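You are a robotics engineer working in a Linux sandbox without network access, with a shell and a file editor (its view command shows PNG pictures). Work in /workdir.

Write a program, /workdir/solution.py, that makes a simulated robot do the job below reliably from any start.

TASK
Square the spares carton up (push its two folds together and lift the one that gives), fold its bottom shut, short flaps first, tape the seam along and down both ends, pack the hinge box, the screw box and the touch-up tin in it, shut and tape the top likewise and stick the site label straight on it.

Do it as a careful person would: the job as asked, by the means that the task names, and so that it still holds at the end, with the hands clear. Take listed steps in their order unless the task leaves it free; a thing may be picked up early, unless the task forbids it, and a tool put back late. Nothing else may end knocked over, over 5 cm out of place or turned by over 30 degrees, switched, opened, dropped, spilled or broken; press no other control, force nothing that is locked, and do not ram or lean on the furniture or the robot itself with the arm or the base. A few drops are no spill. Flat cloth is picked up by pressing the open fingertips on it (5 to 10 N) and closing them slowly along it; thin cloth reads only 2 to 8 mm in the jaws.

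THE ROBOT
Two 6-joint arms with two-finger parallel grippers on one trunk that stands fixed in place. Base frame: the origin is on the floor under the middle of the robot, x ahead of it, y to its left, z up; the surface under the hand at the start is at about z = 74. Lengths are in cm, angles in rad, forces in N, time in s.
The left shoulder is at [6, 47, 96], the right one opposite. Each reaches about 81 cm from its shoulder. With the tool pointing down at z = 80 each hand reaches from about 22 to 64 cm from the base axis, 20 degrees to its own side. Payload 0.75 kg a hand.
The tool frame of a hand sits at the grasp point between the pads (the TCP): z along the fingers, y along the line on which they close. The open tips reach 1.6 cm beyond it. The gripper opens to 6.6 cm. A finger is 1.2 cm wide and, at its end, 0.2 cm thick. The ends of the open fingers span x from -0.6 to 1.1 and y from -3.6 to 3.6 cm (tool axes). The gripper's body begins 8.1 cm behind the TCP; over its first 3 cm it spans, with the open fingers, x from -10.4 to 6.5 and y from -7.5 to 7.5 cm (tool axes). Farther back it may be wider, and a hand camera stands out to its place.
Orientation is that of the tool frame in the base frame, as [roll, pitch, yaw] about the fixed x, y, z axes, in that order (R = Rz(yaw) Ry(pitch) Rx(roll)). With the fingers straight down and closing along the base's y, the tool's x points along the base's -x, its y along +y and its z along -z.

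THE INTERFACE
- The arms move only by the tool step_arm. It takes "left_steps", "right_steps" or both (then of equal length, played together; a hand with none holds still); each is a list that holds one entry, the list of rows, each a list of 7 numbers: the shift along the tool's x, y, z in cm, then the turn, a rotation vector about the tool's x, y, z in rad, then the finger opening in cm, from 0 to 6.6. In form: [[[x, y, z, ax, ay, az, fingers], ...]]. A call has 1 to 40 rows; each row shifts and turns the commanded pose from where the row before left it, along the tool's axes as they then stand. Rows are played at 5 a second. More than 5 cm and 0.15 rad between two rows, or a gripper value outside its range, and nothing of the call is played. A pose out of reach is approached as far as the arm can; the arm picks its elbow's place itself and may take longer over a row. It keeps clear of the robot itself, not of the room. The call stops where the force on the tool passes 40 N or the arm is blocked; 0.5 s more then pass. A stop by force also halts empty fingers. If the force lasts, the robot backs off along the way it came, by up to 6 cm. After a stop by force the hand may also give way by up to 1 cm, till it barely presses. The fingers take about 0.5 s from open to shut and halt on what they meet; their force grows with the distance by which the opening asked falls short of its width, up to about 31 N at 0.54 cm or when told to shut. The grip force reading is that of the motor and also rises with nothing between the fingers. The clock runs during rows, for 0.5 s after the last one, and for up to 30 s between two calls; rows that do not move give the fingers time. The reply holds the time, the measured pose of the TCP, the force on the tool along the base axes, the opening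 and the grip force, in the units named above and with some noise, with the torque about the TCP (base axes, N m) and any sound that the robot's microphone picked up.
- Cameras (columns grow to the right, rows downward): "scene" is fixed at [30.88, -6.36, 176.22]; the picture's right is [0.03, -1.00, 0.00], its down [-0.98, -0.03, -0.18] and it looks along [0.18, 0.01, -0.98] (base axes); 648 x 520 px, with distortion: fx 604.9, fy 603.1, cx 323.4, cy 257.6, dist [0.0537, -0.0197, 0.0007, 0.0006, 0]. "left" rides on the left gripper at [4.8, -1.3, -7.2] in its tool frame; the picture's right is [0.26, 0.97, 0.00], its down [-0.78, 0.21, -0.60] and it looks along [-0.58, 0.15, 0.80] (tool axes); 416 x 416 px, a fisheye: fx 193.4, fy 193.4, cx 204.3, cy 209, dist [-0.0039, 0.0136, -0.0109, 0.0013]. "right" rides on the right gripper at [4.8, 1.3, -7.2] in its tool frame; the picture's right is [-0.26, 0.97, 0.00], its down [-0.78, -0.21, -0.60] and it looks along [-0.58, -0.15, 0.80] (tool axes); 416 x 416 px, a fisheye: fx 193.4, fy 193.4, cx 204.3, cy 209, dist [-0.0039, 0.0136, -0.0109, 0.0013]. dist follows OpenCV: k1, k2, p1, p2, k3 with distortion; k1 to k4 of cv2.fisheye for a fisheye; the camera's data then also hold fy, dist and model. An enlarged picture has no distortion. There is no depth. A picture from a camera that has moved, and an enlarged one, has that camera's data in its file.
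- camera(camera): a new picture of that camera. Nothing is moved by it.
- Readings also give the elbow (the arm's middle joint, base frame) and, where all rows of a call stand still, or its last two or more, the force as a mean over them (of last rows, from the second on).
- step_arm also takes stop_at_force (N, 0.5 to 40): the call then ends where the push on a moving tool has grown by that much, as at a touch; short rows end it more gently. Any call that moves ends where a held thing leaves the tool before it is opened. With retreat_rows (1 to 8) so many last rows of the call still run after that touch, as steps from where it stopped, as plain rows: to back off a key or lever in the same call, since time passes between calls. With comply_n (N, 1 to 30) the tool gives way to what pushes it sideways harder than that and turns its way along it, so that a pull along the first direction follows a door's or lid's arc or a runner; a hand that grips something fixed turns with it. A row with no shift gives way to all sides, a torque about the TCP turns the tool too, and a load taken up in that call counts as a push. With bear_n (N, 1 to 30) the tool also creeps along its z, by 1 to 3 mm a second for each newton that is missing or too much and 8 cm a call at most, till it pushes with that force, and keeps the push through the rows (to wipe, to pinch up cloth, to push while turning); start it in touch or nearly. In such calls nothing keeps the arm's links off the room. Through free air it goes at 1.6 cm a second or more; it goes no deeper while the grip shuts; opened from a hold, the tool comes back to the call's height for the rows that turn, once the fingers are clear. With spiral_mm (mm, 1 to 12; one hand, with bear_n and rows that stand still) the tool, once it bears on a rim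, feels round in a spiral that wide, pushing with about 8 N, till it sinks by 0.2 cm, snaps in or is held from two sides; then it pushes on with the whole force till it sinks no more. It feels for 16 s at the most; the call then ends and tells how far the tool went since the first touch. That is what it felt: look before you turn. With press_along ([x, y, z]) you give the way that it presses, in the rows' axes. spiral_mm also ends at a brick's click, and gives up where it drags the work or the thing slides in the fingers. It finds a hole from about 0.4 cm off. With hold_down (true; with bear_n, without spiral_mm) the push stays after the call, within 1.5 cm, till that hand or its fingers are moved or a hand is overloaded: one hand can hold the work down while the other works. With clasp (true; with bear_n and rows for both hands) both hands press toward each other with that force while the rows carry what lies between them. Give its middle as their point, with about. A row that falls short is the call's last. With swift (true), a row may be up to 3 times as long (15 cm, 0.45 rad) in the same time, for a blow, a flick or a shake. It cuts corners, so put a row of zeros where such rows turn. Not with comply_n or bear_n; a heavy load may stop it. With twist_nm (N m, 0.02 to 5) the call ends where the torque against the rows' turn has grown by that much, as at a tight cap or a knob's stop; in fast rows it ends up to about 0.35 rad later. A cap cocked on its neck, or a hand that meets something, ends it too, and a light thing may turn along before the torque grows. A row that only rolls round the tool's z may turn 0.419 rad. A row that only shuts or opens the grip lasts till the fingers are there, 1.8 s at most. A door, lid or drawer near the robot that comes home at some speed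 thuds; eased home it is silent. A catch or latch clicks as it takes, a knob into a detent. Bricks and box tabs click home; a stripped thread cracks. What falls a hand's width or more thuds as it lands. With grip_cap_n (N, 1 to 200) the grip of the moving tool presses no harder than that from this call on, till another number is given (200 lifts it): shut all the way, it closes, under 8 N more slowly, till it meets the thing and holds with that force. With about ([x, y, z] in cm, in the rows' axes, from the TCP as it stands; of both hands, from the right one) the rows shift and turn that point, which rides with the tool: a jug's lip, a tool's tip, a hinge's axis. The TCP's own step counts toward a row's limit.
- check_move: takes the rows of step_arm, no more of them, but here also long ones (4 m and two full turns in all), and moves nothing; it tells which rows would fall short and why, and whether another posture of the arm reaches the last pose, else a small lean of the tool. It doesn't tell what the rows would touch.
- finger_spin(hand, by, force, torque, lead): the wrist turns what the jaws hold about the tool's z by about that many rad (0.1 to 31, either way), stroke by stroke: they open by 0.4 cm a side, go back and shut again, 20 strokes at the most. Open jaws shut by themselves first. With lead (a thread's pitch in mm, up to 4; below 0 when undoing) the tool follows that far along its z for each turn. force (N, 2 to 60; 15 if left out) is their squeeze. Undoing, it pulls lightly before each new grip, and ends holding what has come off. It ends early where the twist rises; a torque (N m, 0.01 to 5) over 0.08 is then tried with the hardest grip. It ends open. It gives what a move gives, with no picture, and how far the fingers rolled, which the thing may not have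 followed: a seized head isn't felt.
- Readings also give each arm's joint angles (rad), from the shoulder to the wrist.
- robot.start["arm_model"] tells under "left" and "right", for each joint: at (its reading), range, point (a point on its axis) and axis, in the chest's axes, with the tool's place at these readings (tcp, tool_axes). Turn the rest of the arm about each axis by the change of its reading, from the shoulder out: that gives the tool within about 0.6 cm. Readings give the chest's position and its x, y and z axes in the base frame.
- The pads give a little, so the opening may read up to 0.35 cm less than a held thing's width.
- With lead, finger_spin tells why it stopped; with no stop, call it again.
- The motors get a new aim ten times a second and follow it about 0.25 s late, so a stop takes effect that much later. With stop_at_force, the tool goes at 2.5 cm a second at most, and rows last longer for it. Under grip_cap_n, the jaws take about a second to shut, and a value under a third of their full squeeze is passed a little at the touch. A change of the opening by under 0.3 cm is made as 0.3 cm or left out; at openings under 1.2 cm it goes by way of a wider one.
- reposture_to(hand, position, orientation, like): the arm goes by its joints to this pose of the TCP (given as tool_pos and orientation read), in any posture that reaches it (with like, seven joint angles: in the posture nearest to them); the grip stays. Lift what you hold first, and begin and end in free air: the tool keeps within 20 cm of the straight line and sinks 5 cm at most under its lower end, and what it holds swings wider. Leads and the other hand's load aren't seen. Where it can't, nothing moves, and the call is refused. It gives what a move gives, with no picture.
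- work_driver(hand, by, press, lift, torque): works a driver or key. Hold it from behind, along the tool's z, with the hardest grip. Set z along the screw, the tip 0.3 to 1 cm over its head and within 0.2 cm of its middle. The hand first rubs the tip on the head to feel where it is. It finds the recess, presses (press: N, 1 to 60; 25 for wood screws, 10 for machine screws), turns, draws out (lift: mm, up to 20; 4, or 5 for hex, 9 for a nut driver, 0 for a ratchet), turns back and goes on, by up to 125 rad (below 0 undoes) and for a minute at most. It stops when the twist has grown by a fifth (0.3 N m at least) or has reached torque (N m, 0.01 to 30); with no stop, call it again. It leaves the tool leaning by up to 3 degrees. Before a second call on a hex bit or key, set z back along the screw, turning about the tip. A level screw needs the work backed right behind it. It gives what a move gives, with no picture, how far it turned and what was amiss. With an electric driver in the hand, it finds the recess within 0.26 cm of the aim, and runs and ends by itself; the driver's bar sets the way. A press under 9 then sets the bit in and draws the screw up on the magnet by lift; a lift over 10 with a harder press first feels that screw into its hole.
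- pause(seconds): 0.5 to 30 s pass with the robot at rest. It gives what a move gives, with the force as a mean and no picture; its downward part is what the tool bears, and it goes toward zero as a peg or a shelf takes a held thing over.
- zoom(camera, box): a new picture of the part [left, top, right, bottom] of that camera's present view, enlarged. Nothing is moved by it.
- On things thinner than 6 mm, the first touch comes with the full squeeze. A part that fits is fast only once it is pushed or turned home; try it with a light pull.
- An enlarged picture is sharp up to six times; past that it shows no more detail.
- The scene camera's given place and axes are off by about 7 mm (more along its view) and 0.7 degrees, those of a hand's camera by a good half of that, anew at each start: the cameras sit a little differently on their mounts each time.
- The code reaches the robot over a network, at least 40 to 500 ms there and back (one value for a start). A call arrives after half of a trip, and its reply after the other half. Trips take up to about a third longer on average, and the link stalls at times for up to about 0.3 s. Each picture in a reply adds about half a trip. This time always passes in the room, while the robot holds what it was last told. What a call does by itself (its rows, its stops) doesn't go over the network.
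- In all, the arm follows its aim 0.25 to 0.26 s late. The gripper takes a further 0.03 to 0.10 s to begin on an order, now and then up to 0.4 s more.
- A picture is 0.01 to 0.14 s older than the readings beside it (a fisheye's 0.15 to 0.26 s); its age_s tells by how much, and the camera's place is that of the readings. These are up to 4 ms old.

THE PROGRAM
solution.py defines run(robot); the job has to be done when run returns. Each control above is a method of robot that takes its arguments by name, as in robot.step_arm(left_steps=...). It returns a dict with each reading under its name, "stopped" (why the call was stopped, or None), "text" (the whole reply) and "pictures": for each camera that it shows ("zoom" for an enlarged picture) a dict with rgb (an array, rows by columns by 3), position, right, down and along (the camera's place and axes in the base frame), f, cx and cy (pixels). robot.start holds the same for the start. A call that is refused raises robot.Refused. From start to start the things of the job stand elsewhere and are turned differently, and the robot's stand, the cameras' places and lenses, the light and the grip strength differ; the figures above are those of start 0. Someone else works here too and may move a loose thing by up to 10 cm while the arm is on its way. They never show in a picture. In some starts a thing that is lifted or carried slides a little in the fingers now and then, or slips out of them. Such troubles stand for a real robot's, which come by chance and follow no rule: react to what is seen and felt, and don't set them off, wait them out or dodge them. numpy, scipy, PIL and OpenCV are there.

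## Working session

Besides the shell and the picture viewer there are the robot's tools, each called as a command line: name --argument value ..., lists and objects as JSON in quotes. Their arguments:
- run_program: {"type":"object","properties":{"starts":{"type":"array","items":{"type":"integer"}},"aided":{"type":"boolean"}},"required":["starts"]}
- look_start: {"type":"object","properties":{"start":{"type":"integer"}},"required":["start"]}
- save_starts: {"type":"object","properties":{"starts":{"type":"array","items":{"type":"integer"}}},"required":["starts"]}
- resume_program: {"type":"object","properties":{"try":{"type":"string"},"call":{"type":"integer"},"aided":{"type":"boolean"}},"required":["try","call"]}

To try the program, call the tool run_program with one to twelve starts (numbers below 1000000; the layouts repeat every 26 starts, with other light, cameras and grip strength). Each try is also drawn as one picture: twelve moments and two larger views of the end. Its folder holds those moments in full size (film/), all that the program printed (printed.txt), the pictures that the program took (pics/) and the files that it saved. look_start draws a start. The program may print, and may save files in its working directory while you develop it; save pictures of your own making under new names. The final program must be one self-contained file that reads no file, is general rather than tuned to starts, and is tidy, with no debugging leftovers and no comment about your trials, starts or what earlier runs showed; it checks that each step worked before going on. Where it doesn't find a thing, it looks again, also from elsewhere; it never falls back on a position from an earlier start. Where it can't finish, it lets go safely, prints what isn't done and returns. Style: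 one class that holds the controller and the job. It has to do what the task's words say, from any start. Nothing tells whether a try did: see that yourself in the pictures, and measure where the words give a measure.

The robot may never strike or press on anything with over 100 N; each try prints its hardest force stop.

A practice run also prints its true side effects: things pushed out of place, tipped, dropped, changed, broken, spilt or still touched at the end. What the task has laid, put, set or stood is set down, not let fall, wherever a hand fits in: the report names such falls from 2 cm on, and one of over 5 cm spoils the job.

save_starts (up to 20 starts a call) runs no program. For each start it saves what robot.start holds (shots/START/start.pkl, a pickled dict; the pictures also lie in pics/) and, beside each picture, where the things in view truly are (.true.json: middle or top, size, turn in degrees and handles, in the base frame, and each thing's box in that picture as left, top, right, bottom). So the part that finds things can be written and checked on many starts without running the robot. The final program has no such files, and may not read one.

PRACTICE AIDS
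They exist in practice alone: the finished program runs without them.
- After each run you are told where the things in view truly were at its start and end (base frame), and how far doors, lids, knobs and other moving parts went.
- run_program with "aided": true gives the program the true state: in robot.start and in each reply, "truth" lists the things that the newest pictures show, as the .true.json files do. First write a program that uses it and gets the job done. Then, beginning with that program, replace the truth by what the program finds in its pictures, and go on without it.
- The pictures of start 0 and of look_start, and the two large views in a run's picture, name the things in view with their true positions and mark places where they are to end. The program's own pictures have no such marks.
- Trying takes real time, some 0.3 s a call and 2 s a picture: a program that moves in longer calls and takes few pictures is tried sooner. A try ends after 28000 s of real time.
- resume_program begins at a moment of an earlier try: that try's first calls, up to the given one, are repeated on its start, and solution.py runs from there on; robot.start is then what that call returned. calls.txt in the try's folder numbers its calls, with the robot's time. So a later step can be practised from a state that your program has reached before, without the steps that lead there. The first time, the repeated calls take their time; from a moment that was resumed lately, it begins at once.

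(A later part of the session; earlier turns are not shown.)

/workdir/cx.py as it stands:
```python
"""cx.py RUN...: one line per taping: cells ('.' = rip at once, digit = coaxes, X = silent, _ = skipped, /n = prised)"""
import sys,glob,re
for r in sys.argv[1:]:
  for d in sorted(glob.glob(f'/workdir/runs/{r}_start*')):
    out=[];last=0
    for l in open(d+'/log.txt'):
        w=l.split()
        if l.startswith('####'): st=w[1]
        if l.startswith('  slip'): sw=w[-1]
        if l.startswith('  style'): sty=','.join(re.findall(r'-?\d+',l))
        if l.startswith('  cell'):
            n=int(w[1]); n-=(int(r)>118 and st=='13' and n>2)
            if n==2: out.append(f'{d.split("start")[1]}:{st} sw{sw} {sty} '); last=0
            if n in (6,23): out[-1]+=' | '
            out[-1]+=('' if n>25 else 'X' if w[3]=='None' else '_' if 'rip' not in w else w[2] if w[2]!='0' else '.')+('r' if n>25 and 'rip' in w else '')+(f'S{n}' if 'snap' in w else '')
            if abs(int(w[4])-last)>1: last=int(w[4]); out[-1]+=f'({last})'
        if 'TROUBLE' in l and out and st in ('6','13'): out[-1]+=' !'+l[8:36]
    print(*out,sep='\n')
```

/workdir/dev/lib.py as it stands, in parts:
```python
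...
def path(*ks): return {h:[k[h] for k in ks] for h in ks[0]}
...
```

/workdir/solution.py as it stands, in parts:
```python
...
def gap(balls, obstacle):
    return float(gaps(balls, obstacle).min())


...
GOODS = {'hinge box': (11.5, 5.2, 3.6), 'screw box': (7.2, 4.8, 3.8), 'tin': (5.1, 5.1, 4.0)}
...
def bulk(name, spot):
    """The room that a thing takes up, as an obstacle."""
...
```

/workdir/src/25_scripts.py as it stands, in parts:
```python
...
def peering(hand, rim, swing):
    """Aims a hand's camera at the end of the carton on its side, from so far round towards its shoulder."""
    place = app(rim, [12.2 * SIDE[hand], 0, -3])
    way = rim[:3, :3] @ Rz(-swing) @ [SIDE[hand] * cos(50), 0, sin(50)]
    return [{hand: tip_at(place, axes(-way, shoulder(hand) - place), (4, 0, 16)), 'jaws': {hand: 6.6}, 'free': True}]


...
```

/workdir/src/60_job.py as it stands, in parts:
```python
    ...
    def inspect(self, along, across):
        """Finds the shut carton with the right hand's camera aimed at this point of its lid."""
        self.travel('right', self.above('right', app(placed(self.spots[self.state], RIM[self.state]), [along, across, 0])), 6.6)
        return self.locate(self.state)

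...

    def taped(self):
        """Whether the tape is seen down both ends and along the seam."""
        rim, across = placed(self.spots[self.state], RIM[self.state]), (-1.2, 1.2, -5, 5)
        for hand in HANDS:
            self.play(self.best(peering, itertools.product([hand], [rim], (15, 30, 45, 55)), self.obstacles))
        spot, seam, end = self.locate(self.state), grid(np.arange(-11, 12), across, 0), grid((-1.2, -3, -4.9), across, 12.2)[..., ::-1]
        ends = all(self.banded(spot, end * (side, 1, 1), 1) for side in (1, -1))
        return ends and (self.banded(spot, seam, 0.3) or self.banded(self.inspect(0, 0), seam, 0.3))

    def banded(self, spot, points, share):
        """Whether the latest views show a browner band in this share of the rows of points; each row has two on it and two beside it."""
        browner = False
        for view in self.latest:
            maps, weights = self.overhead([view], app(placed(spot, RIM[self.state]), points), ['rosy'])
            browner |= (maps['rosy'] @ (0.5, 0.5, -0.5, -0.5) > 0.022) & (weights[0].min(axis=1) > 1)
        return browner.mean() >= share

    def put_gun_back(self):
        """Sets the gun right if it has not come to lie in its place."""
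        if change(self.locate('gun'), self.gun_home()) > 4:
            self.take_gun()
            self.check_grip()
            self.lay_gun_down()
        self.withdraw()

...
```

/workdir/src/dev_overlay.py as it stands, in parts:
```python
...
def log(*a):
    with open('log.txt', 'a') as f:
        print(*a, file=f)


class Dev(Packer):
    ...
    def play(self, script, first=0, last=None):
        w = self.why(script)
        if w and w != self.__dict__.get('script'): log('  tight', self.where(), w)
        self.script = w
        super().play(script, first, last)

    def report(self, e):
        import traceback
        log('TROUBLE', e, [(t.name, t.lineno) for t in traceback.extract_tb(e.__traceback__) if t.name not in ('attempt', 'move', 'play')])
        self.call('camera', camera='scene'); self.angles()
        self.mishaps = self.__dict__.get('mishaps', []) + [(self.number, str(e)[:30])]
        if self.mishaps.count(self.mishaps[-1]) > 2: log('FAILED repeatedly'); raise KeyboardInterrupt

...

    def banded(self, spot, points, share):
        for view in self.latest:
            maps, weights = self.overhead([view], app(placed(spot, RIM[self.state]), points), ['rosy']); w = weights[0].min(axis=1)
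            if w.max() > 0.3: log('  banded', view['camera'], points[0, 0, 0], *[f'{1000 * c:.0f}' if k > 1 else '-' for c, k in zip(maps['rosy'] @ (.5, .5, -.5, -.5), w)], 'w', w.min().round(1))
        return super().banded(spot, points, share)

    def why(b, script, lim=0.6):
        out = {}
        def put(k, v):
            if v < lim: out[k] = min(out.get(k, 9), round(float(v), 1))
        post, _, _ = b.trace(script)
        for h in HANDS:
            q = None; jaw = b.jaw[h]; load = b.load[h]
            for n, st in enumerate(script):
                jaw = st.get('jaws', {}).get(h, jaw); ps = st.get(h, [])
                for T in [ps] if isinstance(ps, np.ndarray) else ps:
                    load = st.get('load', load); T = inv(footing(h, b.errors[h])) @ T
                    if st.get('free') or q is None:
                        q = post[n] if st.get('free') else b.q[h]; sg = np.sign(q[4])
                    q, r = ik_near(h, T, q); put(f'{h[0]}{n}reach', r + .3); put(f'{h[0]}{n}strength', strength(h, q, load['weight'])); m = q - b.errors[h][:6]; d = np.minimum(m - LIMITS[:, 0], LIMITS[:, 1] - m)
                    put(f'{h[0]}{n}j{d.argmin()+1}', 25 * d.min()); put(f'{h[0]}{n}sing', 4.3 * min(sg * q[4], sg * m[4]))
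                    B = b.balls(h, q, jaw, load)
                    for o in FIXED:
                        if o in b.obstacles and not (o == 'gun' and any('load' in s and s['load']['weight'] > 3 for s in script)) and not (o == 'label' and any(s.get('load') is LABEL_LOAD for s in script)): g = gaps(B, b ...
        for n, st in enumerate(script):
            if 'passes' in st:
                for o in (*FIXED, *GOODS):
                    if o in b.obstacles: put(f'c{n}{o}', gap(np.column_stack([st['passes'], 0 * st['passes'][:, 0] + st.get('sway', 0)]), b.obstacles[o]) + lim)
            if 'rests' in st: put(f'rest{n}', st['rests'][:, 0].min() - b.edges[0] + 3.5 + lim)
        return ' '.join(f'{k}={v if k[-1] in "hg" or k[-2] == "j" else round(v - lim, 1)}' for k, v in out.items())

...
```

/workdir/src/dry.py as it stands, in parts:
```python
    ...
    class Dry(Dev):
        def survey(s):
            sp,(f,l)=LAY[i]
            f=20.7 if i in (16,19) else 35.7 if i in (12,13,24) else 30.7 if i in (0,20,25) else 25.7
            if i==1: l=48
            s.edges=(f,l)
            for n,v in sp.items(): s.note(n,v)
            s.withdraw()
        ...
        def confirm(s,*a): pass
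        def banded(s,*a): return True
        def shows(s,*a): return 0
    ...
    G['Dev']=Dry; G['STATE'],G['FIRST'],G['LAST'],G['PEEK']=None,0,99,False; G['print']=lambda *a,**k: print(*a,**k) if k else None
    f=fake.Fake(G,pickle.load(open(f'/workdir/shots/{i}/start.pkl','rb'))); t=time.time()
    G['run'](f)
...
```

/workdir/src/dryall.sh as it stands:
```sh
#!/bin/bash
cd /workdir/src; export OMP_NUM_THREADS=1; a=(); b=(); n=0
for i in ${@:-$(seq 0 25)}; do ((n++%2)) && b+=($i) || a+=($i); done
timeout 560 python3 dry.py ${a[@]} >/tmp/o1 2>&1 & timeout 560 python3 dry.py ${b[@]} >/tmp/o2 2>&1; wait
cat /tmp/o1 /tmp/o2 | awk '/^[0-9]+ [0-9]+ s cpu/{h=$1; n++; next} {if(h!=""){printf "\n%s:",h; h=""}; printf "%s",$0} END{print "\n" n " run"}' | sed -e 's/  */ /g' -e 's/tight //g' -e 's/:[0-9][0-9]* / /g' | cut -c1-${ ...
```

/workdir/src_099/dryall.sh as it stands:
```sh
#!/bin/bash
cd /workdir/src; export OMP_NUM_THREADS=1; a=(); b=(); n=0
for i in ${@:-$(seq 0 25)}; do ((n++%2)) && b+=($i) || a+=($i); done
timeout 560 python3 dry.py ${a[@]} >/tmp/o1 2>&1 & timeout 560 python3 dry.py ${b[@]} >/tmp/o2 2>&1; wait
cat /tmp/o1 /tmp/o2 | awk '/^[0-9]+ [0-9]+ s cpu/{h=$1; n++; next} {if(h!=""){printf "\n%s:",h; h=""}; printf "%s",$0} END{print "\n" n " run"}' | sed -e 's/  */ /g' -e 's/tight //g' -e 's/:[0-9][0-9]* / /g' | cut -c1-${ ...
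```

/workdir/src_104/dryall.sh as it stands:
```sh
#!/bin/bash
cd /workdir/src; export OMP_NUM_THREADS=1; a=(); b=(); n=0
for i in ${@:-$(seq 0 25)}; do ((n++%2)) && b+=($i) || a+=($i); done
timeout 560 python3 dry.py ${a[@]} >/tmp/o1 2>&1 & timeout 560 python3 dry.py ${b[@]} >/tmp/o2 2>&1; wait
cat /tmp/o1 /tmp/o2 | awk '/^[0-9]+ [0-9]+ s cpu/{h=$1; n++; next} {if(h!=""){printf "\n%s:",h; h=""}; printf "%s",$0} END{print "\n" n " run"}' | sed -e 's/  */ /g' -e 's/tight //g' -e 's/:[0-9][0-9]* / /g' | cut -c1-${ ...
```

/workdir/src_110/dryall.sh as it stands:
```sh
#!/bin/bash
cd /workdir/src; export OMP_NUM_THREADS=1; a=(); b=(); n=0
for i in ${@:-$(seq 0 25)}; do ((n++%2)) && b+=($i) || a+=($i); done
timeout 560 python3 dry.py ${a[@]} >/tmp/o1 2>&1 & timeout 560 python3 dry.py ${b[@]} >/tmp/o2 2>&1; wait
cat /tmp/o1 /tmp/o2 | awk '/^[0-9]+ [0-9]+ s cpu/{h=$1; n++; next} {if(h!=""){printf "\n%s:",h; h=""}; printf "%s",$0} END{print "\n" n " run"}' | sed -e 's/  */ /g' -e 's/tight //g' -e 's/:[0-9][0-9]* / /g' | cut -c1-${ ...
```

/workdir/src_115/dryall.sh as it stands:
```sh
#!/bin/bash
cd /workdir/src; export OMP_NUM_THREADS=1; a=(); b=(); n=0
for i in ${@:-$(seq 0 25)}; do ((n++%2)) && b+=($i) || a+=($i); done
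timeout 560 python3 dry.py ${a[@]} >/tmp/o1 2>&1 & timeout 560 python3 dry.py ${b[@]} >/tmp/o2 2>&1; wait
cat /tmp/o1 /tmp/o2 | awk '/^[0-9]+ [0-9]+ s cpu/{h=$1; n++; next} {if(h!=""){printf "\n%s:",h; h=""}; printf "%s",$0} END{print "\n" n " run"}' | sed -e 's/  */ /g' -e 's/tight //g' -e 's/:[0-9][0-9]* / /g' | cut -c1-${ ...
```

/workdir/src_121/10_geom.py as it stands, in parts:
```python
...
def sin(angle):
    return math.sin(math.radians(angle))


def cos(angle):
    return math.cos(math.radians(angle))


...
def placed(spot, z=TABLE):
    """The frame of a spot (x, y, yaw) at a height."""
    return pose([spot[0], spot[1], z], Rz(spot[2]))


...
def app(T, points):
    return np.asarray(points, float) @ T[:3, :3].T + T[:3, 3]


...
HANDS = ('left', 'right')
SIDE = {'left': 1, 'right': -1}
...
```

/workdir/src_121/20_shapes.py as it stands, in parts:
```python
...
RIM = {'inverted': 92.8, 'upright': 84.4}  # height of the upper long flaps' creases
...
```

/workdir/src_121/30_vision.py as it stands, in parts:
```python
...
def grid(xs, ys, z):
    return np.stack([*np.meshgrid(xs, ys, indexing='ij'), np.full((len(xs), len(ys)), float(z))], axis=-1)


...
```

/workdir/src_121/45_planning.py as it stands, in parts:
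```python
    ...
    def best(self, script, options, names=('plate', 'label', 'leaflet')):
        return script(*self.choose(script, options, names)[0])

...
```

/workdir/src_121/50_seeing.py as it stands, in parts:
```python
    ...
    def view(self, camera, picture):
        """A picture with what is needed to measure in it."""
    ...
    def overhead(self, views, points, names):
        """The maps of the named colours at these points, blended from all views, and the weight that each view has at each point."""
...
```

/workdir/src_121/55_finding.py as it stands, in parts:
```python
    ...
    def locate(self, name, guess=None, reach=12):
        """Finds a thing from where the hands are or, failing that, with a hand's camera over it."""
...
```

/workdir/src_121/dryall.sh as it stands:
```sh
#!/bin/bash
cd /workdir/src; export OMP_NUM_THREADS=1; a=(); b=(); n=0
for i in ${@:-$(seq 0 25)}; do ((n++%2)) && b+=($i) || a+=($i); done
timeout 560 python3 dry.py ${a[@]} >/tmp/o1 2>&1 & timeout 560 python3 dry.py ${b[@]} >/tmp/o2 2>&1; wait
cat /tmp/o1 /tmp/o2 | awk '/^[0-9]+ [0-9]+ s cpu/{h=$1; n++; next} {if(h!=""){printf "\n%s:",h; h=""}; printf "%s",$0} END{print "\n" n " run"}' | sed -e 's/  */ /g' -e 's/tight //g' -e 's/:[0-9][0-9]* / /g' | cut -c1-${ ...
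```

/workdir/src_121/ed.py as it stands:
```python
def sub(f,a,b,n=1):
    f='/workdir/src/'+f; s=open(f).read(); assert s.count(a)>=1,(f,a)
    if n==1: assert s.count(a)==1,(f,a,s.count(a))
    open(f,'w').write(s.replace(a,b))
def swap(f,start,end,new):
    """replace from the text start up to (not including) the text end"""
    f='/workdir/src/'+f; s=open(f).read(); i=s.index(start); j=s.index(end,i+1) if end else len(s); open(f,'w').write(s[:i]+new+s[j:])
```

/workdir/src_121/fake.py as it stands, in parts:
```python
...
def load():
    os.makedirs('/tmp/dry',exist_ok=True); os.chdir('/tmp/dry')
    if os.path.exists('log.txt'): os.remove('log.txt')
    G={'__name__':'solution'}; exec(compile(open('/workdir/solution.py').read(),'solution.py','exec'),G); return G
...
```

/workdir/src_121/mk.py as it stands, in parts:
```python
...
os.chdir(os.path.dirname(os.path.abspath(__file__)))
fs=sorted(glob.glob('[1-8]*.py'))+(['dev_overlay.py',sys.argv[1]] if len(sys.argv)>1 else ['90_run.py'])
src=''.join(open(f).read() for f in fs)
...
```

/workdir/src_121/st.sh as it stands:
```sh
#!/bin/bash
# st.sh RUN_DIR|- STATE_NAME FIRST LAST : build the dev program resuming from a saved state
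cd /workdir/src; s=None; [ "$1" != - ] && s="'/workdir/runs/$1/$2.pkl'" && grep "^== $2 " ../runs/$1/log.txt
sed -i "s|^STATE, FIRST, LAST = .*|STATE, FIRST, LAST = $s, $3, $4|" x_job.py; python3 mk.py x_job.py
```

```bash
cd /workdir/src; cat > /tmp/e.py <<'EOF'
from ed import *
f='60_job.py'
swap(f, "    def taped(self):", "    def put_gun_back(self):", '''    def taped(self):
        """Whether the tape is seen down both ends and along the seam."""
        rim, across = placed(self.spots[self.state], RIM[self.state]), (-1.2, 1.2, -5, 5)
        seam, end = grid(np.arange(-11, 12), across, 0), grid((-1.2, -3, -4.9), across, 12.2)[..., ::-1]
        for hand in HANDS:
            self.play(self.best(peering, itertools.product([hand], [rim], (15, 30, 45, 55)), self.obstacles))
        self.locate(self.state)
        if any(self.band(view, end * (SIDE[hand], 1, 1)) < 1 for hand, view in zip(HANDS, self.latest)):
            return False
        if self.band(self.latest[-1], seam) < 0.3:
            self.inspect(0, 0)
        return any(self.band(view, seam) >= 0.3 for view in self.latest)

    def band(self, view, points):
        """In what share of these rows of points on the carton a view shows the first two browner than the last two."""
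        maps, weights = self.overhead([view], app(placed(self.spots[self.state], RIM[self.state]), points), ['rosy'])
        return np.mean((maps['rosy'] @ (0.5, 0.5, -0.5, -0.5) > 0.022) & (weights[0].min(axis=1) > 0.7))

''')
swap('dev_overlay.py', "    def banded(self", "    def why(", '''    def band(self, view, points):
        maps, weights = self.overhead([view], app(placed(self.spots[self.state], RIM[self.state]), points), ['rosy']); w = weights[0].min(axis=1)
        log('  band', view['camera'], points[0, 0, 0], *[f'{1000 * c:.0f}' if k > .7 else '-' for c, k in zip(maps['rosy'] @ (.5, .5, -.5, -.5), w)], 'w', w.min().round(1))
        return super().band(view, points)

''')
sub('dry.py', "def banded(s,*a): return True", "def band(s,*a): return 1")
EOF
PYTHONPATH=. python3 /tmp/e.py;  ./st.sh 115_start144 7 7 8; cd ..; python3 pm.py 3 1 123_144:345,346,347
```

```text
== 7 call 287 t 584
```

View /tmp/a.png

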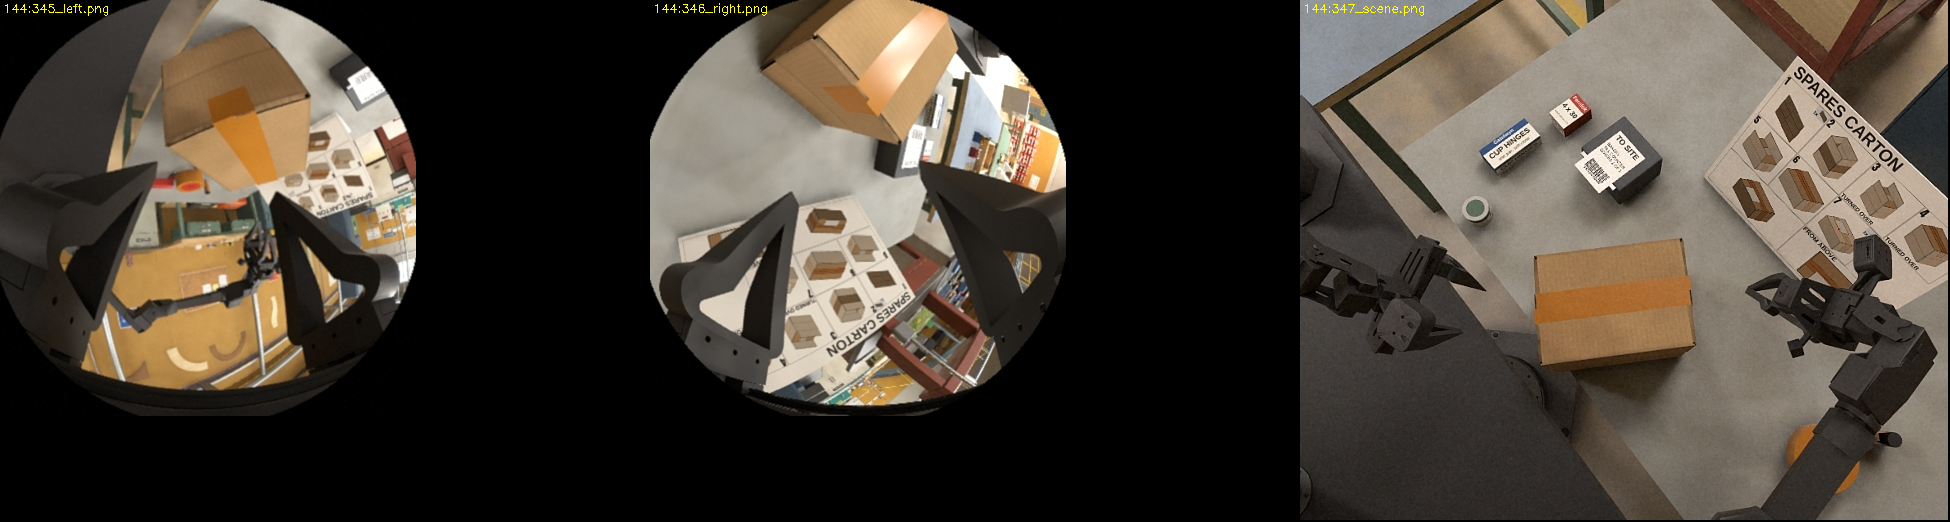

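resume_program --try "115_start144" --call 287 --aided true

```text
start 144: the program ran to its end; ended at 638 s after 23 calls; force stops 0; side effects: none; picture: runs/124_start144/film.png
truly, at the start (base frame, cm): spares carton middle [43.5, -6.9, 74.2], turned -91.0 degrees; hinge box middle [43.5, 23.5, 75.8], turned -46.0 degrees; spares carton inside top [39.0, -6.8, 82.8], turned -91.0 degrees; screw box middle [45.1, 11.7, 75.9], turned -92.0 degrees; touch-up tin middle [30.0, 23.1, 76.0], turned 79.0 degrees; site label middle [55.5, 13.0, 81.5], turned -90.0 degrees; spares carton left bottom flap middle [34.6, -3.2, 74.9], turned to 0.0 degrees (shut 90.0, open 0.0); spares carton front bottom flap middle [34.1, -6.7, 74.2], turned to 0.0 degrees (shut 90.0, open 0.0); label feeder middle [58.1, 13.0, 77.7], turned -90.0 degrees; spares carton left wall middle [43.6, -3.4, 74.9], turned to 2.0 degrees (shut 90.0, open 0.0); spares carton back bottom flap middle [33.7, -23.7, 75.2], turned to 0.0 degrees (shut 90.0, open 0.0); spares carton back wall middle [43.1, -23.9, 75.2], turned to 178.0 degrees (shut 90.0, open 0.0); spares carton left top flap middle [52.6, -3.6, 74.9], turned to 0.0 degrees (shut 90.0, open 0.0); spares carton front top flap middle [52.9, -7.1, 74.2], turned to 0.0 degrees (shut 90.0, open 0.0); spares carton back top flap middle [52.5, -24.1, 75.2], turned to 0.0 degrees (shut 90.0, open 0.0)
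truly, at the end (base frame, cm): spares carton middle [33.0, -17.4, 87.6], turned -32.0 degrees; hinge box middle [43.4, 30.4, 75.8], turned 1.0 degrees; spares carton inside top [37.6, -10.0, 92.1], turned -32.0 degrees; screw box middle [57.4, 28.4, 75.9], turned -90.0 degrees; touch-up tin middle [30.0, 23.1, 76.0], turned 79.0 degrees; site label middle [55.5, 13.0, 81.5], turned -90.0 degrees; spares carton front bottom flap middle [35.3, -13.7, 92.7], turned to 90.2 degrees (shut 90.0, open 0.0); spares carton right bottom flap middle [44.6, -14.2, 92.3], turned to 90.0 degrees (shut 90.0, open 0.0); spares carton right wall middle [48.2, -16.6, 87.6], turned to 88.0 degrees (shut 90.0, open 0.0); red tape gun middle [46.5, -53.3, 76.9], turned 5.0 degrees; spares carton left bottom flap middle [31.1, -6.1, 92.3], turned to 90.0 degrees (shut 90.0, open 0.0); spares carton back bottom flap middle [40.4, -6.6, 92.7], turned to 90.3 degrees (shut 90.0, open 0.0); spares carton front top flap middle [33.0, -17.4, 78.3], turned to 0.3 degrees (shut 90.0, open 0.0); spares carton right top flap middle [48.1, -16.7, 78.7], turned to -0.1 degrees (shut 90.0, open 0.0); spares carton left wall middle [27.5, -3.7, 87.6], turned to 88.0 degrees (shut 90.0, open 0.0)
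truly, parts that move: spares carton left bottom flap turns from 90 (shut) to 0 (open) degrees: 0 at the start, 0 to 90 on the way, 90 at the end; spares carton front bottom flap turns from 90 (shut) to 0 (open) degrees: 0 at the start, 0 to 90.2 on the way, 90.2 at the end; spares carton left wall turns from 90 (shut) to 0 (open) degrees: 2 at the start, 2 to 88 on the way, 88 at the end; spares carton back bottom flap turns from 90 (shut) to 0 (open) degrees: 0 at the start, 0 to 90.3 on the way, 90.3 at the end; spares carton back wall turns from 90 (shut) to 0 (open) degrees: 178 at the start, 92 to 178 on the way, 92 at the end; spares carton left top flap turns from 90 (shut) to 0 (open) degrees: 0 at the start, 0 to 0 on the way, -0 at the end; spares carton front top flap turns from 90 (shut) to 0 (open) degrees: 0 at the start, 0 to 0.3 on the way, 0.3 at the end; spares carton back top flap turns from 90 (shut) to 0 (open) degrees: 0 at the start, 0 to 2.2 on the way, 2.2 at the end
Stopping, as 'str' object has no attribute '__traceback__'. Not done: check the bottom tape, turn the carton over, pack the hinge box, pack the screw box, pack the tin, fold the short top flaps, shut and tape the top, check the top tape, stick the label on, put the gun back.
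```

```bash
cd /workdir/src; cat > /tmp/e.py <<'EOF'
from ed import *
sub('60_job.py', "if any(self.band(view, end * (SIDE[hand], 1, 1)) < 1 for hand, view in zip(HANDS, self.latest)):", "if any(self.band(view, end * (SIDE[view['camera']], 1, 1)) < 1 for view in self.latest[:-1]):")
sub('25_scripts.py', "(4, 0, 16))", "(2.5, 0, 16))")
sub('dev_overlay.py', "traceback.extract_tb(e.__traceback__) if t.name not in ('attempt'", "traceback.extract_tb(getattr(e, '__traceback__', None)) if t.name not in ('attempt'")
EOF
PYTHONPATH=. python3 /tmp/e.py;  ./st.sh 115_start144 7 7 9
```

```text
== 7 call 287 t 584
```

resume_program --try "115_start144" --call 287 --aided true

```text
start 144: the program ran to its end; ended at 910 s after 142 calls; force stops 0; side effects: none; picture: runs/125_start144/film.png
truly, at the start (base frame, cm): spares carton middle [43.5, -6.9, 74.2], turned -91.0 degrees; hinge box middle [43.5, 23.5, 75.8], turned -46.0 degrees; spares carton inside top [39.0, -6.8, 82.8], turned -91.0 degrees; screw box middle [45.1, 11.7, 75.9], turned -92.0 degrees; touch-up tin middle [30.0, 23.1, 76.0], turned 79.0 degrees; site label middle [55.5, 13.0, 81.5], turned -90.0 degrees; spares carton left bottom flap middle [34.6, -3.2, 74.9], turned to 0.0 degrees (shut 90.0, open 0.0); spares carton front bottom flap middle [34.1, -6.7, 74.2], turned to 0.0 degrees (shut 90.0, open 0.0); label feeder middle [58.1, 13.0, 77.7], turned -90.0 degrees; spares carton left wall middle [43.6, -3.4, 74.9], turned to 2.0 degrees (shut 90.0, open 0.0); spares carton back bottom flap middle [33.7, -23.7, 75.2], turned to 0.0 degrees (shut 90.0, open 0.0); spares carton back wall middle [43.1, -23.9, 75.2], turned to 178.0 degrees (shut 90.0, open 0.0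); spares carton left top flap middle [52.6, -3.6, 74.9], turned to 0.0 degrees (shut 90.0, open 0.0); spares carton front top flap middle [52.9, -7.1, 74.2], turned to 0.0 degrees (shut 90.0, open 0.0); spares carton back top flap middle [52.5, -24.1, 75.2], turned to 0.0 degrees (shut 90.0, open 0.0)
truly, at the end (base frame, cm): spares carton middle [30.8, -2.1, 79.3], turned 91.0 degrees; hinge box middle [43.4, 30.4, 75.8], turned 1.0 degrees; spares carton inside top [39.4, -1.9, 74.8], turned 91.0 degrees; screw box middle [57.4, 28.4, 75.9], turned -90.0 degrees; touch-up tin middle [30.0, 23.1, 76.0], turned 79.0 degrees; site label middle [55.5, 13.0, 81.5], turned -90.0 degrees; spares carton left top flap middle [39.7, -13.8, 88.2], turned to -0.0 degrees (shut 90.0, open 0.0); red tape gun middle [46.6, -53.1, 76.9], turned 5.0 degrees; spares carton right top flap middle [39.3, 10.5, 88.2], turned to -0.1 degrees (shut 90.0, open 0.0); spares carton left wall middle [39.6, -13.8, 79.3], turned to 87.9 degrees (shut 90.0, open 0.0)
truly, parts that move: spares carton left bottom flap turns from 90 (shut) to 0 (open) degrees: 0 at the start, 0 to 90 on the way, 89.9 at the end; spares carton front bottom flap turns from 90 (shut) to 0 (open) degrees: 0 at the start, 0 to 90.2 on the way, 89.9 at the end; spares carton left wall turns from 90 (shut) to 0 (open) degrees: 2 at the start, 2 to 88 on the way, 87.9 at the end; spares carton back bottom flap turns from 90 (shut) to 0 (open) degrees: 0 at the start, 0 to 90.3 on the way, 90.2 at the end; spares carton back wall turns from 90 (shut) to 0 (open) degrees: 178 at the start, 92 to 178 on the way, 92.1 at the end; spares carton left top flap turns from 90 (shut) to 0 (open) degrees: 0 at the start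, 0 to 0 on the way, -0 at the end; spares carton front top flap turns from 90 (shut) to 0 (open) degrees: 0 at the start, -1.2 to 2.2 on the way, -0.5 at the end; spares carton back top flap turns from 90 (shut) to 0 (open) degrees: 0 at the start, -0.9 to 2.2 on the way, -0.2 at the end
A stretch of the tape still seems to be missing.
```

```bash
cd /workdir; grep "band\|TROUBLE\|find\|seam\|confirm\|####\|tight" runs/125_start144/log.txt | cut -c1-200; python3 cx.py 125
```

```text
#### 7 check_tape t=584 cpu=0 mem=92
  find inverted  share [0.93] [ 38.3 -10.3 148.5  88.3  90.   90.   90.   90. ] true [ 37.6 -10.  148.   88.   90.   90.   90.2  90.3]
  band left 12.2 117 111 1 w 0.8
TROUBLE a stretch of the tape is missing []
  find inverted  share [0.96] [ 38.1 -10.5 148.3  88.3  90.   90.   90.   90. ] true [ 37.4 -10.4 148.   88.   90.   90.   90.2  90.3]
  confirm lit card 9999
  confirm lit card 9959
  seam right [ 0.54 -2.82  1.  ]
  seam scene [ 0.13 -3.    0.  ]
  find gun  share [0.9] [ 47.1 -53.1   5.7] true [ 46.5 -53.3   5. ]
  find inverted  share [0.93] [ 38.1 -10.7 148.6  88.3  90.   90.   90.   90. ] true [ 37.4 -10.5 148.   88.   90.   90.   90.   90.3]
  band left 12.2 - 109 107 w 0.7
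#### 8 turn_over t=792 cpu=6 mem=142
  find inverted  share [0.95] [ 38.1 -10.6 148.1  87.9  90.   90.   90.   90. ] true [ 37.4 -10.5 148.   88.   90.   90.   90.   90.3]
  find inverted  share [0.89] [ 40.1 -11.2 175.5  88.   90.   90.   90.   90. ] true [ 39.4 -11.1 175.   88.   90.   90.   90.   90.3]
  find inverted  share [0.86] [ 40.2 -11.2 175.9  87.9  90.   90.   90.   90. ] true [ 39.4 -11.1 175.   88.   90.   90.   90.   90.3]
  find upright  share [0.86] [ 39.8 -11.  174.7  91.8   2.5   0.7   1.5   1.6] true [ 39.7 -11.1 175.   88.   -0.   -0.1   1.2  -0.3]
  find upright  share [0.91] [39.8 -2.4 90.4 97.3 -3.1  0.2  1.8  0.1] true [39.4 -1.9 91.  87.9 -0.  -0.1 -0.5 -0.2]
144:7 sw2.5 0,0,0,165,0 ... | ...........1 | ..1(7)S27(18)
```

```bash
cd /workdir/src; cat > /tmp/e.py <<'EOF'
from ed import *
sub('60_job.py', "weights[0].min(axis=1) > 0.7))", "weights[0].min(axis=1) > 0.4))")
sub('25_scripts.py', "[SIDE[hand] * cos(50), 0, sin(50)]", "[SIDE[hand] * cos(55), 0, sin(55)]")
sub('dev_overlay.py', "if k > .7 else '-'", "if k > .4 else '-'")
EOF
PYTHONPATH=. python3 /tmp/e.py; ./st.sh - - 0 99; python3 -c "
import pickle,numpy as np
L=pickle.load(open('/workdir/layouts.pkl','rb')); print(type(L))
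for i in range(26):
    sp,e=L[i]; print(i,np.round(e),*[n[:3]+' '+','.join('%d'%x for x in v[:3]) for n,v in sp.items()])
"; grep -n "^SEARCH" -A4 *.py; grep -n "^TURNS" -A3 *.py; nproc
```

```text
<class 'dict'>
0 [30. 46.] hin 45,22,-91 scr 46,9,-25 tin 33,8,-113 lab 60,13,0 fla 50,-11,0 gun 50,-52,9 lea 75,-19,0
1 [24. 30.] hin 38,15,174 scr 28,33,93 tin 29,24,175 lab 55,23,0 fla 45,-1,0 gun 44,-44,9 lea 69,-11,0
2 [25. 48.] fla 35,-10,8 hin 44,35,156 scr 32,20,-4 tin 55,9,86 lab 53,21,-6 gun 45,-49,27 lea 65,-14,2
3 [26. 50.] fla 42,-6,-12 hin 42,26,-65 scr 38,41,-99 tin 30,20,22 lab 56,17,-14 gun 47,-48,-9 lea 69,-16,-10
4 [24. 49.] fla 43,-11,15 hin 44,18,-83 scr 32,13,44 tin 32,22,87 lab 58,15,-7 gun 56,-46,9 lea 74,-4,-8
5 [25. 41.] fla 37,-19,2 hin 44,6,-87 scr 33,4,-42 tin 36,21,161 lab 52,13,3 gun 51,-56,21 lea 63,-13,-2
6 [25. 49.] fla 39,-18,27 hin 47,8,71 scr 38,4,-92 tin 33,17,60 gun 42,-60,6 lab 60,9,0 lea 69,-26,16
7 [24. 43.] hin 43,15,116 scr 29,6,59 tin 31,23,-74 lab 55,13,0 fla 47,-14,-9 gun 44,-55,9 lea 70,-22,0
8 [24. 50.] fla 44,-9,19 hin 46,29,-106 scr 32,16,-97 tin 29,31,-164 lab 53,14,-1 gun 44,-49,3 lea 67,-22,-2
9 [38. 50.] fla 43,-3,-16 hin 36,25,-12 scr 42,33,-179 tin 32,34,-15 lab 50,23,0 gun 40,-44,9 lea 65,-11,0
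10 [38. 45.] hin 45,8,98 scr 38,25,3 tin 28,16,-62 lab 55,13,0 fla 45,-11,0 gun 44,-52,9 lea 68,-20,0
11 [26. 42.] hin 43,10,118 scr 31,4,-122 tin 32,16,82 lab 62,4,35 fla 44,-16,-12 gun 56,-56,-3 lea 62,-26,-2
12 [36. 40.] fla 54,-19,-1 hin 45,0,-90 scr 47,12,8 tin 57,18,-37 lab 63,5,-21 gun 62,-59,3 lea 83,-22,-10
13 [36. 50.] fla 46,-10,14 hin 55,34,-68 scr 46,15,27 tin 45,31,-94 lab 60,14,6 gun 60,-43,27 lea 83,-2,-10
14 [24. 44.] fla 43,-6,-1 hin 43,23,-46 scr 45,11,-2 tin 30,23,79 lab 55,13,0 gun 44,-54,3 lea 70,-21,0
15 [38. 44.] hin 44,14,9 scr 46,26,-97 tin 30,13,10 gun 46,-47,31 lab 61,16,-19 fla 47,-7,5 lea 64,-22,-2
16 [38. 45.] fla 33,-15,37 hin 41,27,26 scr 29,3,178 tin 32,12,-63 gun 40,-57,16 lab 56,9,32 lea 70,-12,-4
17 [38. 45.] fla 44,-12,-4 hin 43,11,74 scr 32,7,33 tin 45,25,-175 lab 60,12,-9 gun 43,-58,9 lea 76,-10,8
18 [25. 48.] fla 41,-12,36 hin 45,16,-96 scr 34,11,-34 tin 33,21,-146 lab 58,20,-5 gun 44,-53,-3 lea 71,-10,8
19 [36. 40.] hin 38,14,-115 scr 39,0,11 tin 28,2,103 gun 43,-56,0 lab 51,8,8 fla 37,-18,-16 lea 68,-33,8
20 [32. 49.] hin 48,17,-87 scr 34,11,-100 tin 48,30,-25 lab 60,18,0 fla 50,-6,0 gun 52,-48,9 lea 76,-15,2
21 [25. 40.] hin 43,3,21 scr 30,0,-29 tin 29,16,47 gun 45,-58,5 lab 55,8,0 fla 45,-16,0 lea 70,-25,0
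22 [24. 50.] fla 40,-4,4 hin 43,20,78 scr 31,21,-26 tin 36,37,120 lab 53,27,-13 gun 44,-42,3 lea 74,-2,-2
23 [27. 29.] hin 42,7,93 scr 35,-7,25 tin 32,5,14 lab 55,1,-5 fla 52,-27,-36 gun 54,-69,9 lea 75,-25,-4
24 [34. 48.] fla 45,-7,11 hin 51,26,124 scr 42,13,-77 tin 37,27,-78 lab 64,18,0 gun 55,-47,-3 lea 77,-10,-10
25 [30. 41.] hin 47,5,-82 scr 37,17,178 tin 39,9,6 lab 57,15,5 fla 51,-18,6 gun 49,-60,-9 lea 74,-17,-12
20_shapes.py:113:SEARCH = {'flat': ((44, -13, 0), 22), 'label': ((57, 14, 0), 22), 'leaflet': ((68, -20, 0), 18), 'gun': ((49, -55, 0), 20),
20_shapes.py-114-          **dict.fromkeys(GOODS, ((44, 18, 0), 30))}  # the part of the bench in which each thing is first looked for
20_shapes.py-115-TURNS = {'flat': range(-48, 49, 4), 'label': range(-60, 61, 6), 'leaflet': range(-20, 21, 2), 'gun': range(-54, 61, 6),
20_shapes.py-116-         'hinge box': range(0, 360, 10), 'screw box': range(0, 360, 12), 'tin': [0]}
20_shapes.py-117-
20_shapes.py:115:TURNS = {'flat': range(-48, 49, 4), 'label': range(-60, 61, 6), 'leaflet': range(-20, 21, 2), 'gun': range(-54, 61, 6),
20_shapes.py-116-         'hinge box': range(0, 360, 10), 'screw box': range(0, 360, 12), 'tin': [0]}
20_shapes.py-117-
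2
```

```bash
cd /workdir; cat > gen.py <<'EOF'
import pickle,numpy as np,sys
sys.path.insert(0,'/workdir')
from solution import *
L=pickle.load(open('/workdir/layouts.pkl','rb')); L={i:L[i] for i in range(26)}
rng=np.random.default_rng(1); nom=L[0][0]
front=lambda i:20.7 if i in (16,19) else 35.7 if i in (12,13,24) else 30.7 if i in (0,20,25) else 25.7
off={n:[] for n in nom}
for i in range(26):
    sp=L[i][0]; dy=np.mean([sp[n][1]-nom[n][1] for n in sp]); g=np.array([front(i)-30.7,dy,0])
    for n in sp: off[n].append(np.array(sp[n][:3])-np.array(nom[n][:3])-g)
for n in off: print(n,np.min(off[n],0).round(),np.max(off[n],0).round())
def pts(n,s):
    if n=='flat': P=app(placed(s),grid(np.linspace(-13.7,13.7,15),np.linspace(-29,12,21),.5)).reshape(-1,3)
    elif n in GOODS: P=app(placed(s),grid(np.linspace(-.5,.5,7)*GOODS[n][0],np.linspace(-.5,.5,4)*GOODS[n][1],1)).reshape(-1,3)
    elif n=='gun': P=app(placed(s),grid(np.linspace(-15,15,16),np.linspace(-6,6,5),1)).reshape(-1,3)
    elif n=='label': P=app(placed(s),grid(np.linspace(-5,9,8),np.linspace(-6,6,7),1)).reshape(-1,3)
    else: return None
    return np.insert(P,3,0,axis=1)
k=26
while k<146:
    g=np.array([rng.choice([-10,-5,-5,-5,-5,0,5]),rng.uniform(-10,10),0]); sp={}
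    for n in ('flat','label','leaflet','gun',*GOODS):
        for t in range(30):
            s=np.array(nom[n],float); s[:3]+=g+off[n][rng.integers(26)]+rng.normal(0,1,3)*[1,1,4]
            if n in GOODS: s[2]=rng.uniform(-180,180)
            P=pts(n,s)
            ok=all((P is None or gap(P,bulk(m,sp[m]))>1) and (pts(m,sp[m]) is None or gap(pts(m,sp[m]),bulk(n,s))>1) for m in sp)
            if n in GOODS: ok&=P[:,0].min()>30.7+g[0]-1
            if ok: sp[n]=s; break
        else: break
    if len(sp)==7:
        L[k]=(sp,(30.7+g[0],min(50,max(45+g[1],max(sp[n][1] for n in GOODS)+5)))); k+=1
pickle.dump(L,open('/workdir/layouts2.pkl','wb'))
EOF
python3 gen.py; cd src; cat > /tmp/e.py <<'EOF'
from ed import *
sub('dry.py', "layouts.pkl", "layouts2.pkl")
sub('dry.py', "            f=20.7 if", "            f=f if i>25 else 20.7 if")
sub('dry.py', "shots/{i}/start", "shots/{i%26}/start")
EOF
PYTHONPATH=. python3 /tmp/e.py; W=420 ./dryall.sh $(seq 26 79)
```

```text
hinge box [ -6. -16. -24.] [  6.   7. 265.]
screw box [ -13.   -5. -154.] [  5.  23. 203.]
tin [ -1.  -5. -62.] [ 27.  17. 288.]
label [ -5.  -9. -21.] [ 7.  5. 35.]
flat [-10.  -8. -36.] [ 7.  2. 37.]
gun [ -5.  -7. -18.] [11.  3. 22.]
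leaflet [ -8.  -9. -12.] [ 6. 10. 16.]

38: bring_flat l3sing=0.6 l4sing=0.6
46: bring_flat c3gun=-0.8 lever l2label#9=0.0 l3label#9=0.0 r2gun#9=0.0 r3gun#9=-0.4 c6gun=-0.8 peel_label l4plate#10=-0.1
52: bring_flat c3leaflet=-1.4 lever r3gun#9=-0.4 c6leaflet=-1.4 transform l4label#9=0.0 c5label=-0.1 c5leaflet=-1.0 fold_longs r8sing=0.6
66: bring_flat l3sing=0.4 l4sing=0.4
35: fold_longs r8sing=0.6
41: bring_flat l3sing=0.5 l4sing=0.5
47: carry r4j6=0.5 TROUBLE the work is out of reach [('turn_over', 1974), ('carry', 1921), ('approach', 1631)] FAILED repeatedly
49: bring_flat c3leaflet=0.0 lever c6leaflet=0.0
63: lever l2label#9=-0.9 l3label#9=-0.9 transform l0label#9=-0.7 l1label#15=-0.6 l4label#9=-0.4
73: lever l2label#9=-1.8 l3label#9=-1.8 r2gun#9=-1.2 r3gun#9=-2.2 r4gun#9=-0.1 r5gun#9=-0.6 r6gun#9=-0.7 transform l0label#9=-1.6 l1label#15=-3.1 l4label#15=-3.1 stand_up c5plate=-0.7 c5label=-0.8 carry l5sing=0.5 r4j6=-1.6 c5plate=-0.4 c5label=-0.2 TROUBLE the work is out of reach [('turn_over', 1974), ('carry', 1921), ('approach', 1631)] FAILED repeatedly
54 run
```

```bash
cd /workdir/src; W=420 ./dryall.sh $(seq 80 135); python3 -c "
import pickle,numpy as np
L=pickle.load(open('/workdir/layouts2.pkl','rb'))
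for i in (46,47,52,63,73):
    sp,e=L[i]; print(i,np.round(e),*[n[:3]+' '+','.join('%d'%x for x in v[:3]) for n,v in sp.items()][:4])
"; for i in 47 73; do grep -A3 "'square'" /tmp/dry/$i/log.txt | head -3 | cut -c1-600; done
```

```text
94: bring_flat l2plate#10=-0.1
102: bring_flat l3sing=0.5 l4sing=0.5
114: transform c5label=-0.1
126: put l0reach=0.1 l0j2=-0.2 l1reach=0.4 l1j2=-0.0 l2j2=-0.6 l3j2=-0.6 l4reach=0.1 l4j2=-0.2 TROUBLE the work is out of reach [('make_room', 1745), ('park', 1811), ('put', 1794)] TROUBLE the work is out of reach [('let_go', 2197), ('park', 1811), ('put', 1794)] FAILED repeatedly
81: transform c5label=-0.2
83: peel_label l4plate#10=-0.7 TROUBLE the work is out of reach [('stick_label', 2160), ('peel_label', 2138), ('approach', 1631)]
87: transform c5label=-0.2
97: pick l2label#8=-0.2
107: pick l2label#8=-0.2 bring_flat l3sing=0.5 l4sing=0.5
56 run
46 [21. 50.] fla 39,-8,-18 lab 47,10,7 lea 66,-11,-5 gun 35,-50,0
47 [26. 46.] fla 38,-14,31 lab 50,11,-3 lea 74,-16,-11 gun 43,-56,-3
52 [21. 50.] fla 31,-5,9 lab 49,16,2 lea 58,-15,5 gun 40,-49,16
63 [26. 39.] fla 41,-21,33 lab 49,3,-4 lea 70,-27,2 gun 54,-63,14
73 [21. 39.] fla 40,-20,2 lab 46,4,2 lea 65,-25,4 gun 42,-60,8
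(np.float64(25.7), np.float64(45.88439025063724)) {('shut', 'inverted'): array([ 38., -11., 148.]), ('shut', 'upright'): array([ 41.6 , -11.5 , 146.04]), 'square': array([ 43.21, -12.96,   2.47,   3.21]), ('crease', 'inverted'): array([ 34.71,  -7.43,  89.67,  33.  , -10.01,   1.  ]), 'flip': array([ 39.19, -13.4 , 188.67]), ('crease', 'upright'): array([35.3 , -4.76, 84.49])}
#### 2 make_room t=5 cpu=152 mem=113
[3] pick:1779 L p[31.3  6.6 85.6] e[ 0. -0.  0.] F[-1. -0.  0.] w6.6
(np.float64(20.7), np.float64(38.617743398885146)) {('shut', 'inverted'): array([ 37.95, -11.19, 147.97]), ('shut', 'upright'): array([ 40.22, -13.12, 142.24]), 'square': array([ 43.26, -19.4 ,   4.77,   2.51]), ('crease', 'inverted'): array([ 30.05, -12.03,  87.29,  31.02, -14.93,  -3.39]), 'flip': array([ 35.25, -15.03, 193.22]), ('crease', 'upright'): array([ 33.06,  -3.06, 108.19])}
#### 2 make_room t=5 cpu=381 mem=118
[3] pick:1779 L p[31.2  6.2 85.4] e[ 0. -0.  0.] F[-1. -0.  0.] w6.6
```

```bash
cd /workdir/src; python3 -c "
import pickle,numpy as np
L=pickle.load(open('/workdir/layouts2.pkl','rb'))
for i in (83,126):
    sp,e=L[i]; print(i,np.round(e),*[n[:3]+' '+','.join('%d'%x for x in v[:3]) for n,v in sp.items()])
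"; grep -v "^  *T " /tmp/dry/126/log.txt | cut -c1-330 | sed -n 3,50p | grep -v "pick:"; for i in $(seq 0 25); do grep -o "'flip': array([^)]*)" /tmp/dry/$i/log.txt | sed 's/.*(\[//; s/\])//; s/\.[0-9]*//g; s/ //g' | tr '\n' ' '; done
```

```text
83 [21. 50.] fla 40,-2,8 lab 46,23,0 lea 66,-11,0 gun 42,-48,-4 hin 40,38,-137 scr 24,32,10 tin 32,21,154
126 [26. 38.] fla 45,-21,-9 lab 53,2,-4 lea 67,-28,9 gun 43,-62,2 hin 36,6,-8 scr 43,14,20 tin 33,14,50
[2] attempt:2216 R p[ 31.2 -41.9 111.1] e[-0. -0. -0.] F[ 1.  1. -0.] w6.6
== 1 call 2 t 5
#### 1 plan t=5 cpu=378 mem=117
== 2 call 2 t 5
(np.float64(25.7), np.float64(38.30940054752447)) {('shut', 'inverted'): array([ 38., -11., 148.]), ('shut', 'upright'): array([ 40.87, -11.4 , 142.52]), 'square': array([ 43.5 , -18.56,   5.  ,   6.81]), ('crease', 'inverted'): array([ 35.42,  -1.03,  88.52,  30.9 , -13.5 ,   0.62]), 'flip': array([ 37.22, -13.28, 175.38]), ('c
#### 2 make_room t=5 cpu=394 mem=117
[9] put:1794 L p[35.8 27.7 84.9] e[ 0.1 -0.1  0.5] F[0. 0. 0.] w2.2
[10] put:1794 L p[35.5 27.9 77.9] e[-0.2  0.1 -0.5] F[0. 0. 0.] w2.2
[11] put:1794 L p[35.5 28.  76.1] e[-0.2  0.1 -0.5] F[0. 0. 0.] w2.2
[12] put:1803 L p[35.5 28.  76.1] e[-0.2  0.1 -0.5] F[0. 0. 0.] w6.300000000000001
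[13] put:1803 L p[35.7 27.8 84.4] e[-0.  0. -0.] F[0. 0. 0.] w6.300000000000001
[20] put:1794 L p[49.9 25.7 85.7] e[ 0.2 -0.1  1.1] F[0. 0. 0.] w2.2
[21] put:1794 L p[49.4 26.  77.6] e[-0.3  0.2 -1. ] F[0. 0. 0.] w2.2
[22] put:1794 L p[49.3 26.  75.7] e[-0.4  0.2 -1. ] F[0. 0. 0.] w2.2
[23] put:1803 L p[49.3 26.  75.7] e[-0.4  0.2 -1. ] F[0. 0. 0.] w5.9
[24] put:1803 L p[49.7 25.8 84.6] e[-0.  0. -0.] F[0. 0. 0.] w5.9
  tight put:1794 l0reach=0.1 l0j2=-0.2 l1reach=0.4 l1j2=-0.0 l2j2=-0.6 l3j2=-0.6 l4reach=0.1 l4j2=-0.2
TROUBLE the work is out of reach [('make_room', 1745), ('park', 1811), ('put', 1794)]
[32] let_go:2185 L p[33.6 14.2 85.6] e[ 0.1 -0.2  0.8] F[0. 0. 0.] w2.2 R p[ 31.2 -41.9 111.1] e[-0.  0. -0.] F[ 1.  1. -0.] w6.6
[33] let_go:2192 L p[33.6 14.2 85.6] e[ 0.1 -0.2  0.8] F[0. 0. 0.] w2.2 R p[ 31.2 -41.9 111.1] e[-0.  0. -0.] F[ 1.  1. -0.] w6.6
[34] let_go:2195 L p[33.6 14.3 91.5] e[ 0.1 -0.1  0.7] F[0. 0. 0.] w2.2
TROUBLE the work is out of reach [('let_go', 2197), ('park', 1811), ('put', 1794)]
[36] let_go:2185 L p[33.6 14.3 91.5] e[ 0.1 -0.1  0.7] F[0. 0. 0.] w2.2 R p[ 31.2 -41.9 111.1] e[-0.  0. -0.] F[ 1.  1. -0.] w6.6
[37] let_go:2192 L p[33.6 14.3 91.5] e[ 0.1 -0.1  0.7] F[0. 0. 0.] w2.2 R p[ 31.2 -41.9 111.1] e[-0.  0. -0.] F[ 1.  1. -0.] w6.6
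[38] let_go:2195 L p[33.5 14.4 97.4] e[-0.   0.   0.6] F[0. 0. 0.] w2.2
TROUBLE the work is out of reach [('let_go', 2197), ('park', 1811), ('put', 1794)]
FAILED repeatedly
40,-10,175 39,-8,173 40,-9,178 40,-10,175 40,-10,175 36,-10,178 40,-10,175 39,-11,175 39,-10,180 36,-6,178 39,-11,175 40,-10,175 41,-10,175 41,-10,175 39,-11,175 40,-10,175 39,-10,175 40,-10,175 40,-10,175 36,-10,179 40,-10,175 39,-10,175 37,-7,175 37,-11,176 41,-10,175 40,-10,175 
```

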